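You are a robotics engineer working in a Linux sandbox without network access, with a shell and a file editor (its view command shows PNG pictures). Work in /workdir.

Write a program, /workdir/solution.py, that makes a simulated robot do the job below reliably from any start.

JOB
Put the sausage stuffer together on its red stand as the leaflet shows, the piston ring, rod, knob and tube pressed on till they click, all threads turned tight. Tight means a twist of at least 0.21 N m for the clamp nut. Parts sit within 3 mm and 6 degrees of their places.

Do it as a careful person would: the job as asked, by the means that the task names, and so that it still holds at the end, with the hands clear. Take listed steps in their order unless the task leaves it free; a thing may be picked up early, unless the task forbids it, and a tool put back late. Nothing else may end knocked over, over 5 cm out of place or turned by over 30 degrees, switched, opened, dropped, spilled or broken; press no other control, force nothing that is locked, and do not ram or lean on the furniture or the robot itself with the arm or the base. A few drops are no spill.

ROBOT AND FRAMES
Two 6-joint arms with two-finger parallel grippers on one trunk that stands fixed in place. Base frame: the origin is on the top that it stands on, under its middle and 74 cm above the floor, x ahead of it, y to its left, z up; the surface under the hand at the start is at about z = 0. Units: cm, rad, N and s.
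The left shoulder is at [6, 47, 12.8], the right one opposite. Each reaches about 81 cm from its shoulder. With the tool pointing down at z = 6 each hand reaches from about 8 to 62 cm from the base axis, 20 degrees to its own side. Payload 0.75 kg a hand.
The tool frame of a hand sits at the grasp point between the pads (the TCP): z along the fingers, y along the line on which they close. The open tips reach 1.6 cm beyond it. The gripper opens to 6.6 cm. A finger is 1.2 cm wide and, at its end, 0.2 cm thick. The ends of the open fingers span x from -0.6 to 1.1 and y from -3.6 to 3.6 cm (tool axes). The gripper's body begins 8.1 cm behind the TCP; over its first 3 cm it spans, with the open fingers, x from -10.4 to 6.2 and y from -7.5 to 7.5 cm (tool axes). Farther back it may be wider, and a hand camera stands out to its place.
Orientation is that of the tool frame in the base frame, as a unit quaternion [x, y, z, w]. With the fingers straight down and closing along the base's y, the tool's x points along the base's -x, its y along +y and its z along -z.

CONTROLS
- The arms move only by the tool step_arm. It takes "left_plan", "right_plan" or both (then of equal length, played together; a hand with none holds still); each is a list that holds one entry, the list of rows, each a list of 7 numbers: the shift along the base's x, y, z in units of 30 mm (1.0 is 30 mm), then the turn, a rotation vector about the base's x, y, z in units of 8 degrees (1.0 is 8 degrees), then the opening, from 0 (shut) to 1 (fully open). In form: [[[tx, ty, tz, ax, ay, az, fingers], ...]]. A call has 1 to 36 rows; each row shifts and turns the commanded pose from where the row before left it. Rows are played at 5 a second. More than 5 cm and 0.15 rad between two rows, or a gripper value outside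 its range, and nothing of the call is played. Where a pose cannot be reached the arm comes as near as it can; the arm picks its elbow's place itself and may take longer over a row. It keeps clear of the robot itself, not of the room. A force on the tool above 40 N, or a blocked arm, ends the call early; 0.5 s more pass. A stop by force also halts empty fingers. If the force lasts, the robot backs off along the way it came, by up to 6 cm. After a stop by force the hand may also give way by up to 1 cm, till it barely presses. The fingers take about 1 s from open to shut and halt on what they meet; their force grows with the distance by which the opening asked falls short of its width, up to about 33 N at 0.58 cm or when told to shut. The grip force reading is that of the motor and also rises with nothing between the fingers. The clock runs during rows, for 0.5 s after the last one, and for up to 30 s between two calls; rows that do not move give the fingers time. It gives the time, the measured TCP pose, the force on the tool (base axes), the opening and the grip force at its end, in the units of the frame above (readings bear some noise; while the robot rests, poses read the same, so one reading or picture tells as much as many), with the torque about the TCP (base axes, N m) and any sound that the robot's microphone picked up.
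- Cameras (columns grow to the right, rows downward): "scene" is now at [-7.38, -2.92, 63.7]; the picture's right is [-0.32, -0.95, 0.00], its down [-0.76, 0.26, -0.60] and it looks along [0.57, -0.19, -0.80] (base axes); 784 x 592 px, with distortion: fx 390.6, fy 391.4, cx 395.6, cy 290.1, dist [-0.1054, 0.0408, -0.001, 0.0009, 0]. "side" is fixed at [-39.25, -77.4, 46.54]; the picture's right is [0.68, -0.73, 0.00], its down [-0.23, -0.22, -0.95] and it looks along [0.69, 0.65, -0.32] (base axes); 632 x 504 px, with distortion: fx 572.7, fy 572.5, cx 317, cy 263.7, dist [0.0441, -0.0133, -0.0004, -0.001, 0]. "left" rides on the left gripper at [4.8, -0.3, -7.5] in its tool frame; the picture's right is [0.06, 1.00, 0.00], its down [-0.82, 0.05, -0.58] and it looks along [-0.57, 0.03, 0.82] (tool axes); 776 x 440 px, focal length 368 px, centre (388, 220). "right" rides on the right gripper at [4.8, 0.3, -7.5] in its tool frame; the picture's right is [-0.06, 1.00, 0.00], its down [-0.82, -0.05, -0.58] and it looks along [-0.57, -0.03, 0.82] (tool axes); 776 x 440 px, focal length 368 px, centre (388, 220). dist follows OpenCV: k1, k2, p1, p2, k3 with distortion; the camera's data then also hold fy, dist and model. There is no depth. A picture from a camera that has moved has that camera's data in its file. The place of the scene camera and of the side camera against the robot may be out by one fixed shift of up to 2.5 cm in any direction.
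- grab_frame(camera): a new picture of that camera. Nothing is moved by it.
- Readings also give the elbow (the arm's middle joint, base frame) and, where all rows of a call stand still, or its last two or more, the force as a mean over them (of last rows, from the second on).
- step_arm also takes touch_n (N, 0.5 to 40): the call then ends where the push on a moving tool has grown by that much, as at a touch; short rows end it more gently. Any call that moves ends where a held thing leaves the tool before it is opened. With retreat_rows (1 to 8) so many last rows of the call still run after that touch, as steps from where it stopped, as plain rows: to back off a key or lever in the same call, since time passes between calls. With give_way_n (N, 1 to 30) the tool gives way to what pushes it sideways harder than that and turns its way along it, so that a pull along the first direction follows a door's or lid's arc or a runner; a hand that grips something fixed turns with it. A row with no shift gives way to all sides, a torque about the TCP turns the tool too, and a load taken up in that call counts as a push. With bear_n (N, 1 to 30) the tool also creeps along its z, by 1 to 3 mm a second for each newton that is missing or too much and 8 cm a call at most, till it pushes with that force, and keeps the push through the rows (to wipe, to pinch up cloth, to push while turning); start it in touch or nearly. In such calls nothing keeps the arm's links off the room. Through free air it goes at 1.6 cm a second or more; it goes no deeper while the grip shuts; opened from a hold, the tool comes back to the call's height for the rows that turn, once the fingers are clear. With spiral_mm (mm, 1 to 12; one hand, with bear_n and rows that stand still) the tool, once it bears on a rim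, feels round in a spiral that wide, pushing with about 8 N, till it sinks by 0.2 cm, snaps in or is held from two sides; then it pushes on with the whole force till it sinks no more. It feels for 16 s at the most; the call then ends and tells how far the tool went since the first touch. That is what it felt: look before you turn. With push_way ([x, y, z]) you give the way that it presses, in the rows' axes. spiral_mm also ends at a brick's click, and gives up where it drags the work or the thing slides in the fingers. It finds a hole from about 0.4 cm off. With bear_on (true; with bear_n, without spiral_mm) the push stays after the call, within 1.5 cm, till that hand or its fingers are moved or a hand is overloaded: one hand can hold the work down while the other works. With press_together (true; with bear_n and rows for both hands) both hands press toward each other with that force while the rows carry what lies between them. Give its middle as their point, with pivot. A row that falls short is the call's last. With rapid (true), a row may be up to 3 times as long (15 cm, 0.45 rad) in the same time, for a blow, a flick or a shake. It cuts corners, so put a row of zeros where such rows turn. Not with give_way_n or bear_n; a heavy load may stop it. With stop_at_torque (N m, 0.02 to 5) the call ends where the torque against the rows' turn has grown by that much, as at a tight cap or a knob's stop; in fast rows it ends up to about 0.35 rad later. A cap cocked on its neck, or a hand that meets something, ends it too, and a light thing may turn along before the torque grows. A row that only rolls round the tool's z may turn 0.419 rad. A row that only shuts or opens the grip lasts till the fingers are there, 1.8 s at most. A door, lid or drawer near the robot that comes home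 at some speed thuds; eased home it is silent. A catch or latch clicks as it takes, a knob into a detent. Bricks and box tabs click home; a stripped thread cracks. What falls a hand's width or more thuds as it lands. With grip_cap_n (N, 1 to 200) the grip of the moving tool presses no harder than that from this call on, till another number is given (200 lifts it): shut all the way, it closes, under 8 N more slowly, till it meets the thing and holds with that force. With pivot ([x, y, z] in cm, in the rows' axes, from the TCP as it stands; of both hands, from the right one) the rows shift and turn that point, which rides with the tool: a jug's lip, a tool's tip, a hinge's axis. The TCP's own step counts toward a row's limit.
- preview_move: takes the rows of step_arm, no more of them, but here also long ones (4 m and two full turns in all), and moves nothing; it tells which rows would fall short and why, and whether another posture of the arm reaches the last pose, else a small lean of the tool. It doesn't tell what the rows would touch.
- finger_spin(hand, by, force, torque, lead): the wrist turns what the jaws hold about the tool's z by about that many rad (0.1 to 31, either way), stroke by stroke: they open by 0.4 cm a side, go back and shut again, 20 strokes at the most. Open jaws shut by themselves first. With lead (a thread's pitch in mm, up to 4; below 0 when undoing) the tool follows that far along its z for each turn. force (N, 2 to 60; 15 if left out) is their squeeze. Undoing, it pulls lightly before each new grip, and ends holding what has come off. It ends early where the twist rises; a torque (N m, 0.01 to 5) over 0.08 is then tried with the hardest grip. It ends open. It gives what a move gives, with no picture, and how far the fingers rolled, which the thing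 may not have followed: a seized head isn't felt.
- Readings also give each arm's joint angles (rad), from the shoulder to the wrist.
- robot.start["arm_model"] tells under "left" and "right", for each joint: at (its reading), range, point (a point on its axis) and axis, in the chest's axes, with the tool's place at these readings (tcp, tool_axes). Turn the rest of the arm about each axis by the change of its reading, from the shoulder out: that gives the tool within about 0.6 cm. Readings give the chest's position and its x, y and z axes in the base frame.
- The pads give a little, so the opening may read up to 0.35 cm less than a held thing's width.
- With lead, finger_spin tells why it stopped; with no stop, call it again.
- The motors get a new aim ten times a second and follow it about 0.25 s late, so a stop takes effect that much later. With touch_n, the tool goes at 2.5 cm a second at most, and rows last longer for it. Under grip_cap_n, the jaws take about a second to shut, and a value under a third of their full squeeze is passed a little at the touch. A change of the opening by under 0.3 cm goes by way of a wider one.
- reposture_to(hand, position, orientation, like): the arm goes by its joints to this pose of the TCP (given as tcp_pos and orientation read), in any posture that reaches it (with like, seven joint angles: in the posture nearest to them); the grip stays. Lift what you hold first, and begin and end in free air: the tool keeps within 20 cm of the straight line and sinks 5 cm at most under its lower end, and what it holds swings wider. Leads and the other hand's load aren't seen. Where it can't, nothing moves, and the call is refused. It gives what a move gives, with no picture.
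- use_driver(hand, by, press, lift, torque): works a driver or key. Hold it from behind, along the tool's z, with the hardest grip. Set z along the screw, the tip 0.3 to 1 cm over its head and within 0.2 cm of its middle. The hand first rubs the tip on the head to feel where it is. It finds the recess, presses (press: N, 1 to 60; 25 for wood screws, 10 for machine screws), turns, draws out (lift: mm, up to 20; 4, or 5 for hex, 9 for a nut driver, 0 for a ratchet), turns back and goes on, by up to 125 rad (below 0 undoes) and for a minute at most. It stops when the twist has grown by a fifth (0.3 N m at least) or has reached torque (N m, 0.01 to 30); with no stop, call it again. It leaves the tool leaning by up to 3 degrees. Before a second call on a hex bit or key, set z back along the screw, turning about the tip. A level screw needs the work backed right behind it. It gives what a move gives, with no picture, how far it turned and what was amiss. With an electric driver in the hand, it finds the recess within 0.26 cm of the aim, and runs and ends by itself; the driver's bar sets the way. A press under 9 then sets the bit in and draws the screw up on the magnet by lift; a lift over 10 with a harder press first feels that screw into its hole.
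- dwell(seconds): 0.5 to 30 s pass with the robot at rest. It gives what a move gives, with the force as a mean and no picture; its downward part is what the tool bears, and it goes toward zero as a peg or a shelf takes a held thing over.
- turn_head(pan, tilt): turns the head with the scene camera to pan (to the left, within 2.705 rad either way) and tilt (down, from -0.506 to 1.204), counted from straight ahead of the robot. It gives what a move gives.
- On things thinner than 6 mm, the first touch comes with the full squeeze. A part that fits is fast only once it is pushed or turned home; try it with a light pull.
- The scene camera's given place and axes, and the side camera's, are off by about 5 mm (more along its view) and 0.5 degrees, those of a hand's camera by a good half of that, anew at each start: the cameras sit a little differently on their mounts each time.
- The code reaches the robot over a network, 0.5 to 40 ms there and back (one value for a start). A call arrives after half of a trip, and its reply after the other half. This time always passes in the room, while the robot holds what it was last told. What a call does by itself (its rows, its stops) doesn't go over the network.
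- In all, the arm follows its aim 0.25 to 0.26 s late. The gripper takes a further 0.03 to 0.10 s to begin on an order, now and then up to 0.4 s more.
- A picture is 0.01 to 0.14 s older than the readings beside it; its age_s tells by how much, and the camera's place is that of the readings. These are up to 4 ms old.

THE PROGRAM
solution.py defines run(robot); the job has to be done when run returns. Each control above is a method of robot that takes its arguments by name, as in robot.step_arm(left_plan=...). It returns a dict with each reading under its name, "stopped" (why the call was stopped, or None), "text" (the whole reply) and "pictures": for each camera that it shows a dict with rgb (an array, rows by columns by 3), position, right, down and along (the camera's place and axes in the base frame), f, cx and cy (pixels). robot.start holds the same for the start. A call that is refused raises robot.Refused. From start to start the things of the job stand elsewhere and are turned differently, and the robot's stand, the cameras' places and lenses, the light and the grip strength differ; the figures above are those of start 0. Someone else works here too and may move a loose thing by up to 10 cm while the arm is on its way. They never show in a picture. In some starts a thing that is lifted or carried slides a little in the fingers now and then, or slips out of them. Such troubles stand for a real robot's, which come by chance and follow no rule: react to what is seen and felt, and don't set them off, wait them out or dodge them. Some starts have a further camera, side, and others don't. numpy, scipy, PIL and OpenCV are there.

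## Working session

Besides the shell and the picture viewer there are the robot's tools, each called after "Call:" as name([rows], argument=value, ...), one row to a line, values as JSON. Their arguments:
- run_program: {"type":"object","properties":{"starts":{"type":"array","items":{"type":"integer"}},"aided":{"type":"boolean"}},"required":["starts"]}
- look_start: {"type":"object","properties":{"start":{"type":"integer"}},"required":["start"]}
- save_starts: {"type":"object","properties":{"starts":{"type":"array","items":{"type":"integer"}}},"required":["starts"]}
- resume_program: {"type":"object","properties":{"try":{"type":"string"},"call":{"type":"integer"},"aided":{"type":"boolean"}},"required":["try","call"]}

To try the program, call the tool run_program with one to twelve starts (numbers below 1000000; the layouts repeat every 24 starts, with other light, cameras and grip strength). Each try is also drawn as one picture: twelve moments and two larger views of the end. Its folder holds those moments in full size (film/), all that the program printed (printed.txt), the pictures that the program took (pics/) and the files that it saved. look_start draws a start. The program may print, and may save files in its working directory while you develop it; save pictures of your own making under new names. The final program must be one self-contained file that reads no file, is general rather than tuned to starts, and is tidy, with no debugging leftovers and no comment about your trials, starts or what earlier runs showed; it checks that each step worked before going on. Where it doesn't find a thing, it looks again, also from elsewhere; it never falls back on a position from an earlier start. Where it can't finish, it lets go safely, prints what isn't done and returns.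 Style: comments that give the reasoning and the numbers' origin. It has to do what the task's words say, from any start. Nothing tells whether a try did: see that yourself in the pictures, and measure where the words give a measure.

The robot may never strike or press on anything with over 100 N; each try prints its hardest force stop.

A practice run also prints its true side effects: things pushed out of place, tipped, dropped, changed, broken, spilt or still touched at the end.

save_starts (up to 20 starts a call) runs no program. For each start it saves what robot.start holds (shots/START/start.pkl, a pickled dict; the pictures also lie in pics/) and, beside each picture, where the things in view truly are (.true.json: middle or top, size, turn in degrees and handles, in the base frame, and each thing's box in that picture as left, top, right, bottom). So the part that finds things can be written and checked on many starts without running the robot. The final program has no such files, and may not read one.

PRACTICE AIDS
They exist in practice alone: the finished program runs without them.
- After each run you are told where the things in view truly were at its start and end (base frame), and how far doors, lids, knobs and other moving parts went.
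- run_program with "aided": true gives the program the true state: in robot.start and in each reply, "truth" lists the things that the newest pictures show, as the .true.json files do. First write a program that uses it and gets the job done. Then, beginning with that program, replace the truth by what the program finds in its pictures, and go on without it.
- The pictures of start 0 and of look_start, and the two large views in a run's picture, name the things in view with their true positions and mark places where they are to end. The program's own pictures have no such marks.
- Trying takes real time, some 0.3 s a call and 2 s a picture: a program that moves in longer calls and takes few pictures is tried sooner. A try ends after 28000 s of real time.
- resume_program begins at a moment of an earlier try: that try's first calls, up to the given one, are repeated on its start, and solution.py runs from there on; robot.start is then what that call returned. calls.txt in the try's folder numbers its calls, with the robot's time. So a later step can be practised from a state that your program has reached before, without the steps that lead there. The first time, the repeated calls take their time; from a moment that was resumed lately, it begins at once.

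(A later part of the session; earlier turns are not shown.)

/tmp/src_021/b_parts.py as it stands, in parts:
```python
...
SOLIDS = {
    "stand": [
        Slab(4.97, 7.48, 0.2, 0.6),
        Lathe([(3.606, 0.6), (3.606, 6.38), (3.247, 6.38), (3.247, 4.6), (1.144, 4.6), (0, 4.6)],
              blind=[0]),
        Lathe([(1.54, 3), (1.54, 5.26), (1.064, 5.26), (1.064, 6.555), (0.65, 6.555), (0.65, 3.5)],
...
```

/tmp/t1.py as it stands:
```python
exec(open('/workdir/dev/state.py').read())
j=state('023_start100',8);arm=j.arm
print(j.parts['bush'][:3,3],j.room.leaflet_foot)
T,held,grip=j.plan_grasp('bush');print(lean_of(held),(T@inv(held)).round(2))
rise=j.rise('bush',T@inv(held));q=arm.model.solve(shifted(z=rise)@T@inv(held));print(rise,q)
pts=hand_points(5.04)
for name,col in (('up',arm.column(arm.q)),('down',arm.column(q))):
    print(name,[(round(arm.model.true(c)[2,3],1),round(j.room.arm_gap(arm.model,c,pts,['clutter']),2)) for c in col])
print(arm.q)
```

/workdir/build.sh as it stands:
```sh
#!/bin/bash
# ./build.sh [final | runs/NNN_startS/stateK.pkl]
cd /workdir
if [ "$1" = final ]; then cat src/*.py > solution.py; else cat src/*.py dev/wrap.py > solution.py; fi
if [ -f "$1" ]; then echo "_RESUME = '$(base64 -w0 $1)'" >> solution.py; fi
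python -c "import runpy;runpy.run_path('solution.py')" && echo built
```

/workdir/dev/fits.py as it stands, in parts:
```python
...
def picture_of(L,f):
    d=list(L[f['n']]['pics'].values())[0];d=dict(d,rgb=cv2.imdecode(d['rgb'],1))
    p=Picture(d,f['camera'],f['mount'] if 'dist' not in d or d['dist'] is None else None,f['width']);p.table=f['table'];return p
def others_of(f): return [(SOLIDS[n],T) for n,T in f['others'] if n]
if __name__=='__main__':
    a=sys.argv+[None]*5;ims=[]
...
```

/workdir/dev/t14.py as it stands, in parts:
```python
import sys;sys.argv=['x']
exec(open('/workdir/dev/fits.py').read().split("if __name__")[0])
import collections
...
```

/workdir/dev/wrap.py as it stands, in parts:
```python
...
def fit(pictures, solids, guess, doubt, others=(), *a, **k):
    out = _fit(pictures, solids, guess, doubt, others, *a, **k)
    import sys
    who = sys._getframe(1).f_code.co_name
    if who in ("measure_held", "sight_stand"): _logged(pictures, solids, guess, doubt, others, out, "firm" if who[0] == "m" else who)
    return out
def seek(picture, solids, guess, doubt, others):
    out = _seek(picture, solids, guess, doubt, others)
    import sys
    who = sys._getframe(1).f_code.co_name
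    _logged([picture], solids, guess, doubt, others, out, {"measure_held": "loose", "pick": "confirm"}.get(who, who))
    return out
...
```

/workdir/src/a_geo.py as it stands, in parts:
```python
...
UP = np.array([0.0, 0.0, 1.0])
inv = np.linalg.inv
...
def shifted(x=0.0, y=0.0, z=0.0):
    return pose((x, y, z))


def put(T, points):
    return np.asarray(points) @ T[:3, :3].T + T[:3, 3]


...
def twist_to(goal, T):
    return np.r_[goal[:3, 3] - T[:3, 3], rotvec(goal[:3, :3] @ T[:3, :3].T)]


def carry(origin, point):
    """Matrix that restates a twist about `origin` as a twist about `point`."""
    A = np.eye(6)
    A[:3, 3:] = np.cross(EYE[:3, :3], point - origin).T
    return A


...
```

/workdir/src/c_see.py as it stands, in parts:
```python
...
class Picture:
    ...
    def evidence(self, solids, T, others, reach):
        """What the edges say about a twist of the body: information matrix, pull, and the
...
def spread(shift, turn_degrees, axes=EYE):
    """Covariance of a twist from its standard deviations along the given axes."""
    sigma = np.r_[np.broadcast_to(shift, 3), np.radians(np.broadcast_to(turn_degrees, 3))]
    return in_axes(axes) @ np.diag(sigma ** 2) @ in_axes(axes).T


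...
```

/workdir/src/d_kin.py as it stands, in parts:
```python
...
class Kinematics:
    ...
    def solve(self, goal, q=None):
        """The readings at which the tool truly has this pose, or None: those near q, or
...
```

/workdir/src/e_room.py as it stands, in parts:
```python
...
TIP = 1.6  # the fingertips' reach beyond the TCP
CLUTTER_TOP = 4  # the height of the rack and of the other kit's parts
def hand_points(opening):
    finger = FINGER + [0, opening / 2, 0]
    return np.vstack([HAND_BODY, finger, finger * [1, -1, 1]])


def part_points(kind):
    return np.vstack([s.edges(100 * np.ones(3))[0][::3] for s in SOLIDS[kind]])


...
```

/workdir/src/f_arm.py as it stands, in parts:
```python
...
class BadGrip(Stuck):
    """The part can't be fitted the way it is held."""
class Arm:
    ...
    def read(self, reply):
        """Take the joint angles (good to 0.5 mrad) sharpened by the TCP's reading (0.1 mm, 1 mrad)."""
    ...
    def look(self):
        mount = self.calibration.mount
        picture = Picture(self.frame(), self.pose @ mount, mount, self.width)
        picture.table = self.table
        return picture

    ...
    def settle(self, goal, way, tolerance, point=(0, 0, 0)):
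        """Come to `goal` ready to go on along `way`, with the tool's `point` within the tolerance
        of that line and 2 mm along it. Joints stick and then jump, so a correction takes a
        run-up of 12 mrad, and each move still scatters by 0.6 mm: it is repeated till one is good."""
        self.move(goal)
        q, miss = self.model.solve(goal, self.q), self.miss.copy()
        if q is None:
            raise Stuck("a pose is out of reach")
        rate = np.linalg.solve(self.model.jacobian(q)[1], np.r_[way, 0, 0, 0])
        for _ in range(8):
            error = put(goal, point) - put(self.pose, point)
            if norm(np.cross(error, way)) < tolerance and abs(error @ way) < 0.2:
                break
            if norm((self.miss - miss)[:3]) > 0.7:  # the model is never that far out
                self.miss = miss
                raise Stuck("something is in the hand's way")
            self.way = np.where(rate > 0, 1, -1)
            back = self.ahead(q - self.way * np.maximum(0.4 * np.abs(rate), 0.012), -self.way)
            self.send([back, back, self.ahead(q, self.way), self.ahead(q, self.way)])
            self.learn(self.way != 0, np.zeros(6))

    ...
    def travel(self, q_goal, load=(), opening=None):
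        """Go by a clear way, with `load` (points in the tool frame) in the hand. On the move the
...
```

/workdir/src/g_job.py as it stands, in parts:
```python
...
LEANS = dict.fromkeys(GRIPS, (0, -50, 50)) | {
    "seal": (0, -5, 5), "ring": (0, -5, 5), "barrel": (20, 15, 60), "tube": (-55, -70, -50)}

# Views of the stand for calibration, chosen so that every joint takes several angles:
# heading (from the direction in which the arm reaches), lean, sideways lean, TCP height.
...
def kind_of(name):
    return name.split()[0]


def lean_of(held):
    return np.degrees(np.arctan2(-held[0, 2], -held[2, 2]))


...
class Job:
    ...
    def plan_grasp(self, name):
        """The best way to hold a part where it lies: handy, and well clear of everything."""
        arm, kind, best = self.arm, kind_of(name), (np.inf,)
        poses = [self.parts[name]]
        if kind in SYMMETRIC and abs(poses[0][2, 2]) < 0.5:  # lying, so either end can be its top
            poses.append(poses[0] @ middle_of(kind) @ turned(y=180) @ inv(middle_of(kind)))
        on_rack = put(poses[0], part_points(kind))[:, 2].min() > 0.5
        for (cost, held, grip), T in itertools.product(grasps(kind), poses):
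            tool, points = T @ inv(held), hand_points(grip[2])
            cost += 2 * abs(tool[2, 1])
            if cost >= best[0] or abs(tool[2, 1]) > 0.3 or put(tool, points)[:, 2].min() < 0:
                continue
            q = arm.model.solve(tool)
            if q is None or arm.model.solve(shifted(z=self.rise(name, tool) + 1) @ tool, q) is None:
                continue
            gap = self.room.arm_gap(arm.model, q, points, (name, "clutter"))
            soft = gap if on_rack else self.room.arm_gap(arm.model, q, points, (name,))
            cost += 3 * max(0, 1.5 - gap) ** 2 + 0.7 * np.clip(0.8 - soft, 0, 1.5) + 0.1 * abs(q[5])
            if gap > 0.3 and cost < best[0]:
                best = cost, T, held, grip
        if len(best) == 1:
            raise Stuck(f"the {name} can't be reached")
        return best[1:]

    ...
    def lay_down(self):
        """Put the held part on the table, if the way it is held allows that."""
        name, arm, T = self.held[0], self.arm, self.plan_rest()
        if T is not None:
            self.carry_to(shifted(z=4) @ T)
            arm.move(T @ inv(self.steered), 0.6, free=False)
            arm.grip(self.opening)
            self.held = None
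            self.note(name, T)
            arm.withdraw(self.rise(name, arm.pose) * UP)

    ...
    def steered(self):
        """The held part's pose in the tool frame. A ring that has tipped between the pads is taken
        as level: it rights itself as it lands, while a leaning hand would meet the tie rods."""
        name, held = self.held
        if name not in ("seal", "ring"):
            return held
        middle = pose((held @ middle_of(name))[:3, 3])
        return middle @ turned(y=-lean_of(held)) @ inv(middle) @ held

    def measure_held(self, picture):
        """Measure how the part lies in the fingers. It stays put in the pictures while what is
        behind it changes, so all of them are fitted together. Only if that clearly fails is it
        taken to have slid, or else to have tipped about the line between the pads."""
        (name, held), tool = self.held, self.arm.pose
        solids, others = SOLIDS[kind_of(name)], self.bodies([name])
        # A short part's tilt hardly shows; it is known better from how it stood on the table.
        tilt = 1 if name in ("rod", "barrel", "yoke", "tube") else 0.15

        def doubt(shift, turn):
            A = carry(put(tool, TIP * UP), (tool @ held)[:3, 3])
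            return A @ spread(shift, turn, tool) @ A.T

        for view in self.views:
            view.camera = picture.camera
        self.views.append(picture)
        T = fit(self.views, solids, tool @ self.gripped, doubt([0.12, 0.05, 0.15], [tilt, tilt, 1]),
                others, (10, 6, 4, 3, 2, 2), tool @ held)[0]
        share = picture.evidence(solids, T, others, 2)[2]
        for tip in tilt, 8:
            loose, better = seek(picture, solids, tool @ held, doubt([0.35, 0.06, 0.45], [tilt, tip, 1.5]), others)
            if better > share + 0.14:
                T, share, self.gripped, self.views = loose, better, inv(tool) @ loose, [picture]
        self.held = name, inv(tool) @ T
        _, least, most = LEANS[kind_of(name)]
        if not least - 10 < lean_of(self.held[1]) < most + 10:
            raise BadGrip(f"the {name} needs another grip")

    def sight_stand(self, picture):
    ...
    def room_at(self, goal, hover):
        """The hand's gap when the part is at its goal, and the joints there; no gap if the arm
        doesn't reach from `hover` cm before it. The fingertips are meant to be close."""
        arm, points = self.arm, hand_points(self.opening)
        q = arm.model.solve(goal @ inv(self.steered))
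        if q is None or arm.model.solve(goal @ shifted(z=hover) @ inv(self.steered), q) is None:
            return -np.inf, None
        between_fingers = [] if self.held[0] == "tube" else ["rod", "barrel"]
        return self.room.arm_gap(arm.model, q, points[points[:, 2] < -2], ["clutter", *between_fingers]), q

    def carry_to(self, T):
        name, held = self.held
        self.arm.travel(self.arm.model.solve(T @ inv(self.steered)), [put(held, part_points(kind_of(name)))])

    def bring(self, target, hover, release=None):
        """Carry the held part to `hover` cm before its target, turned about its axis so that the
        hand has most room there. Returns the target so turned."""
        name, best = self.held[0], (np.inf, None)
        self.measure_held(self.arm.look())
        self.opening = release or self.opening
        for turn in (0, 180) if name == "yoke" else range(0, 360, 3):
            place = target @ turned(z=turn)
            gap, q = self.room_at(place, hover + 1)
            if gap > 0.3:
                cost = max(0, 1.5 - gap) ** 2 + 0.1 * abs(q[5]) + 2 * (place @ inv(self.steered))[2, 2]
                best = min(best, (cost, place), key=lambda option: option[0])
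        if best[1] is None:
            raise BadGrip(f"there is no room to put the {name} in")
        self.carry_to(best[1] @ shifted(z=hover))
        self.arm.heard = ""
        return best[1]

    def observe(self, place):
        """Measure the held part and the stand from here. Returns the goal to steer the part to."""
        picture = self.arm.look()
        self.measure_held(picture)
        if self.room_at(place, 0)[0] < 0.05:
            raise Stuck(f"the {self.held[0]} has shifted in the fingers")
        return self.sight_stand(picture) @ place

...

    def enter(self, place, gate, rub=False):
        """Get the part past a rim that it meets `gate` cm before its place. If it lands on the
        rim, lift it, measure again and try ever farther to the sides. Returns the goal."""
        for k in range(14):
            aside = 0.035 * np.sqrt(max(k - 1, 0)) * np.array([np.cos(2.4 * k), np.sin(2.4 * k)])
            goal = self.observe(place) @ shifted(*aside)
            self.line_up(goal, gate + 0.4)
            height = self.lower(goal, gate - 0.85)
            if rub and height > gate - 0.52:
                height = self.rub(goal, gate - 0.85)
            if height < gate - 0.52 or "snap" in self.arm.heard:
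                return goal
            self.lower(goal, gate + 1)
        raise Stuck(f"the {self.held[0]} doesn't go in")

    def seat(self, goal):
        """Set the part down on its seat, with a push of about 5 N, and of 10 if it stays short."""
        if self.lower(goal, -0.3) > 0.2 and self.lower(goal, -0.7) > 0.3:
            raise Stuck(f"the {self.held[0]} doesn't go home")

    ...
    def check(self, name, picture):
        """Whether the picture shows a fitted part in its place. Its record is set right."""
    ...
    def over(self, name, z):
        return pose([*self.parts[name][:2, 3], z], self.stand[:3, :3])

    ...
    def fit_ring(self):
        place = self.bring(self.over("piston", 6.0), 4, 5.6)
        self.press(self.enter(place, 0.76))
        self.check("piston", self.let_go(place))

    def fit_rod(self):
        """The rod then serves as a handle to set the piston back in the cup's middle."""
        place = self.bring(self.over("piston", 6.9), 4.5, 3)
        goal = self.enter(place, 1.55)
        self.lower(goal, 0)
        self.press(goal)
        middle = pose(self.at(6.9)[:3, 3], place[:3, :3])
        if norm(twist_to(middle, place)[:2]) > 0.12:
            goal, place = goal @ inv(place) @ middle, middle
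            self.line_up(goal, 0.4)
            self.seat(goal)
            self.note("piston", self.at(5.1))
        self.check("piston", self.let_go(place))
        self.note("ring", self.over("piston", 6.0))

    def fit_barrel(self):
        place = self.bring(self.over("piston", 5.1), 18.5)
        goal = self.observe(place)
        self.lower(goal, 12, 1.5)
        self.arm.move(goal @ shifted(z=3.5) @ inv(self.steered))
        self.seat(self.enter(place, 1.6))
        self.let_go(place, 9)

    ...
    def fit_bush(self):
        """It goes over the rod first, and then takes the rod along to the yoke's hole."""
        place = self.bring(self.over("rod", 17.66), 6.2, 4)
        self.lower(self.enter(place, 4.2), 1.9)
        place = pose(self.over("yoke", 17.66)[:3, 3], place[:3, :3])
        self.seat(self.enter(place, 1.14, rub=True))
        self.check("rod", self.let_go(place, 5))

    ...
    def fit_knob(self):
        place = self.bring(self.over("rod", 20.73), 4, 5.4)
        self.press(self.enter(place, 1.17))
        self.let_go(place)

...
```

```bash
cd /workdir; python - <<'E'
import re
p='src/g_job.py';s=open(p).read()
def rep(a,b,n=1):
    global s
    assert s.count(a)==n,(a,s.count(a));s=s.replace(a,b)
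rep('''# Views of the stand for calibration''','''# A part that slips goes down by up to 3 cm at once. Only these are long enough to stay held.
SLIP = {"rod": 3, "barrel": 3}

# Views of the stand for calibration''')
rep('''            if q is None or arm.model.solve(shifted(z=self.rise(name, tool) + 1) @ tool, q) is None:
                continue''','''            clear = max(self.rise(name, tool) + 1, CLUTTER_TOP + 3)
            if q is None or arm.model.solve(shifted(z=clear) @ tool, q) is None:
                continue''')
rep('''            self.carry_to(shifted(z=4) @ T)
''','''            self.carry_to(shifted(z=4) @ T)
            self.measure_held(arm.look())
''')
rep('''        taken to have slid, or else to have tipped about the line between the pads."""''','''        taken to have slid, to have tipped about the line between the pads, or to have slipped."""''')
rep('''        for tip in tilt, 8:
            loose, better = seek(picture, solids, tool @ held, doubt([0.35, 0.06, 0.45], [tilt, tip, 1.5]), others)
            if better > share + 0.14:
                T, share, self.gripped, self.views = loose, better, inv(tool) @ loose, [picture]
        self.held = name, inv(tool) @ T
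        _, least, most = LEANS[kind_of(name)]
        if not least - 10 < lean_of(self.held[1]) < most + 10:
            raise BadGrip(f"the {name} needs another grip")
''','''        for tip, down in [(tilt, 0), (8, 0)] + ([(tilt, SLIP[name])] if name in SLIP else []):
            wide = doubt([0.35, 0.06, 0.45], [tilt, tip, 1.5]) + spread([0, 0, 0.3 * down], 0)
            loose, better = seek(picture, solids, shifted(z=-0.8 * down) @ tool @ held, wide, others)
            if better > share + 0.14:
                T, share, self.gripped, self.views = loose, better, inv(tool) @ loose, [picture]
        self.held = name, inv(tool) @ T
''')
rep('''        """The hand's gap when the part is at its goal, and the joints there; no gap if the arm
        doesn't reach from `hover` cm before it. The fingertips are meant to be close."""
        arm, points = self.arm, hand_points(self.opening)
        q = arm.model.solve(goal @ inv(self.steered))
        if q is None or arm.model.solve(goal @ shifted(z=hover) @ inv(self.steered), q) is None:
            return -np.inf, None
        between_fingers = [] if self.held[0] == "tube" else ["rod", "barrel"]
''','''        """The hand's gap when the part is at its goal, and the joints there. There is none if the
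        part leans too far in the fingers, or the arm doesn't reach from `hover` cm before the goal.
        The fingertips are meant to be close."""
        arm, points, (name, held) = self.arm, hand_points(self.opening), self.held
        _, least, most = LEANS[kind_of(name)]
        q = arm.model.solve(goal @ inv(self.steered)) if least - 10 < lean_of(held) < most + 10 else None
        if q is None or arm.model.solve(goal @ shifted(z=hover) @ inv(self.steered), q) is None:
            return -np.inf, None
        between_fingers = [] if name == "tube" else ["rod", "barrel"]
''')
rep('''        name, held = self.held
        self.arm.travel(self.arm.model.solve(T @ inv(self.steered)), [put(held, part_points(kind_of(name)))])
''','''        """Carry the held part to T, with room below for it to slip."""
        name, held = self.held
        load = [put(held @ shifted(z=-down), part_points(kind_of(name))) for down in {0, SLIP.get(name, 0)}]
        self.arm.travel(self.arm.model.solve(T @ inv(self.steered)), load)
''')
rep('''            raise BadGrip(f"there is no room to put the {name} in")''','''            raise BadGrip(f"the {name} needs another grip")''')
rep('''    def observe(self, place):
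        """Measure the held part and the stand from here. Returns the goal to steer the part to."""
        picture = self.arm.look()
        self.measure_held(picture)
''','''    def observe(self, place, onto=None):
        """Measure the held part, the stand, and the loose part that it goes `onto`, from here.
        Returns the goal to steer the part to."""
        picture = self.arm.look()
        self.measure_held(picture)
        if onto and self.check(onto, picture):
            place[:2, 3] = self.parts[onto][:2, 3]
''')
rep('''    def enter(self, place, gate, rub=False):
        """Get the part past a rim that it meets `gate` cm before its place. If it lands on the
        rim, lift it, measure again and try ever farther to the sides. Returns the goal."""''','''    def enter(self, place, gate, onto=None, rub=False):
        """Get the part past a rim that it meets `gate` cm before its place. If it lands on the
        rim, lift it, measure again and try ever farther to the sides. What it goes `onto` is
        half hidden by then, and is measured again only when it may have been pushed aside."""''')
rep('''self.observe(place) @ shifted(*aside)''','''self.observe(place, onto if k % 4 == 3 else None) @ shifted(*aside)''')
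rep('self.enter(place, 0.76)','self.enter(place, 0.76, "piston")')
rep('self.bring(self.over("piston", 6.9), 4.5, 3)','self.bring(self.over("piston", 6.9), 5.5, 3)')
rep('self.enter(place, 1.55)','self.enter(place, 1.55, "piston")')
rep('self.seat(self.enter(place, 1.6))','self.seat(self.enter(place, 1.6, "rod", rub=True))')
rep('self.enter(place, 4.2)','self.enter(place, 4.2, "rod")')
rep('self.enter(place, 1.17)','self.enter(place, 1.17, "rod")')
open(p,'w').write(s)
p='src/f_arm.py';s=open(p).read()
rep('''        for _ in range(8):
            error = put(goal''','''        for _ in range(12):
            error = put(goal''')
open(p,'w').write(s)
E
./build.sh; cat > /tmp/t2.py <<'E'
exec(open('/workdir/dev/fits.py').read().split("if __name__")[0])
L,F=load('023_start105')
for f in F:
    if f['name'] in('barrel','rod') and f['who']=='firm' and f['n'] in (104,106,119,121,124,162,164,167):
        p=picture_of(L,f);tool=f['camera']@inv(f['mount']);T=f['T'];sol=SOLIDS[f['name']];oth=others_of(f)
        A=carry(put(tool,TIP*UP),T[:3,3]);wide=A@spread([.35,.06,.45],[1,1,1.5],tool)@A.T+spread([0,0,.9],0)
        loose,b=seek(p,sol,shifted(z=-2.4)@T,wide,oth)
        print(f['n'],f['name'],round(p.evidence(sol,T,oth,2)[2],2),round(b,2),twist_to(loose,T).round(2))
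        if f['name']=='rod':
            G=shifted(z=2.7)@T
            loose,b=seek(p,sol,shifted(z=-2.4)@G,wide,oth)
            print('   pretend',round(p.evidence(sol,fit([p],sol,G,spread(.15,1),oth)[0],oth,2)[2],2),round(b,2),twist_to(loose,T).round(2))
E
python /tmp/t2.py; python /tmp/t1.py
```

```text
built
104 rod 0.92 0.75 [ 0.04 -0.03 -3.82 -0.01  0.01  0.  ]
   pretend 0.78 0.92 [-0.   -0.    0.01  0.   -0.   -0.  ]
106 rod 0.65 0.7 [-0.11 -0.1  -2.67 -0.02  0.01 -0.  ]
   pretend 0.76 0.89 [-0.05  0.   -0.13  0.    0.01  0.  ]
119 barrel 0.65 0.66 [-0.  0. -0.  0. -0.  0.]
121 barrel 0.39 0.7 [-0.   -0.01 -2.73 -0.    0.    0.  ]
124 barrel 0.43 0.7 [-0.01 -0.05 -2.77 -0.    0.    0.  ]
162 barrel 0.36 0.7 [ 0.08  0.02 -2.39  0.01 -0.    0.01]
164 barrel 0.36 0.74 [ 0.04  0.05 -2.44  0.01 -0.    0.  ]
167 barrel 0.46 0.7 [ 0.01  0.01 -2.49  0.   -0.    0.  ]
[31.33  5.35 -0.05] 52.6
5.0 [[-0.5  -0.87  0.04 31.43]
 [-0.86  0.5   0.08  5.52]
 [-0.09 -0.   -1.    2.87]
 [ 0.    0.    0.    1.  ]]
3.172314380979725 [1.12 0.86 0.77 0.01 1.42 0.1 ]
up [(np.float64(25.9), np.float64(2.26)), (np.float64(28.9), np.float64(5.0)), (np.float64(31.9), np.float64(5.0)), (np.float64(34.9), np.float64(5.0))]
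down [(np.float64(6.0), np.float64(2.43)), (np.float64(9.0), np.float64(5.0)), (np.float64(12.0), np.float64(5.0))]
[ 0.72  0.14  1.29  0.    1.71 -0.82]
```

```bash
cd /workdir; python - <<'E'
p='src/g_job.py';s=open(p).read()
def rep(a,b,n=1):
    global s
    assert s.count(a)==n,(a,s.count(a));s=s.replace(a,b)
rep('''        taken to have slid, to have tipped about the line between the pads, or to have slipped."""''','''        taken to have slid or slipped, or else to have tipped about the line between the pads."""''')
rep('''        for view in self.views:
            view.camera''','''        def sought(tip, down):
            wide = doubt([0.35, 0.06, 0.45], [tilt, tip, 1.5]) + spread([0, 0, 0.3 * down], 0)
            return seek(picture, solids, shifted(z=-0.8 * down) @ tool @ held, wide, others)

        for view in self.views:
            view.camera''')
rep('''        for tip, down in [(tilt, 0), (8, 0)] + ([(tilt, SLIP[name])] if name in SLIP else []):
            wide = doubt([0.35, 0.06, 0.45], [tilt, tip, 1.5]) + spread([0, 0, 0.3 * down], 0)
            loose, better = seek(picture, solids, shifted(z=-0.8 * down) @ tool @ held, wide, others)
            if better > share + 0.14:
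''','''        slid = max((sought(tilt, down) for down in {0, SLIP.get(name, 0)}), key=lambda found: found[1])
        for loose, better in slid, sought(8, 0):
            # A long part's sides match wherever it is along them, so its slip shows less.
            if better > share + (0.06 if name in SLIP else 0.14):
''')
open(p,'w').write(s)
p='dev/wrap.py';s=open(p).read()
rep('{"measure_held": "loose", "pick": "confirm"}','{"sought": "loose", "pick": "confirm"}')
open(p,'w').write(s)
E
./build.sh
```

```text
built
```

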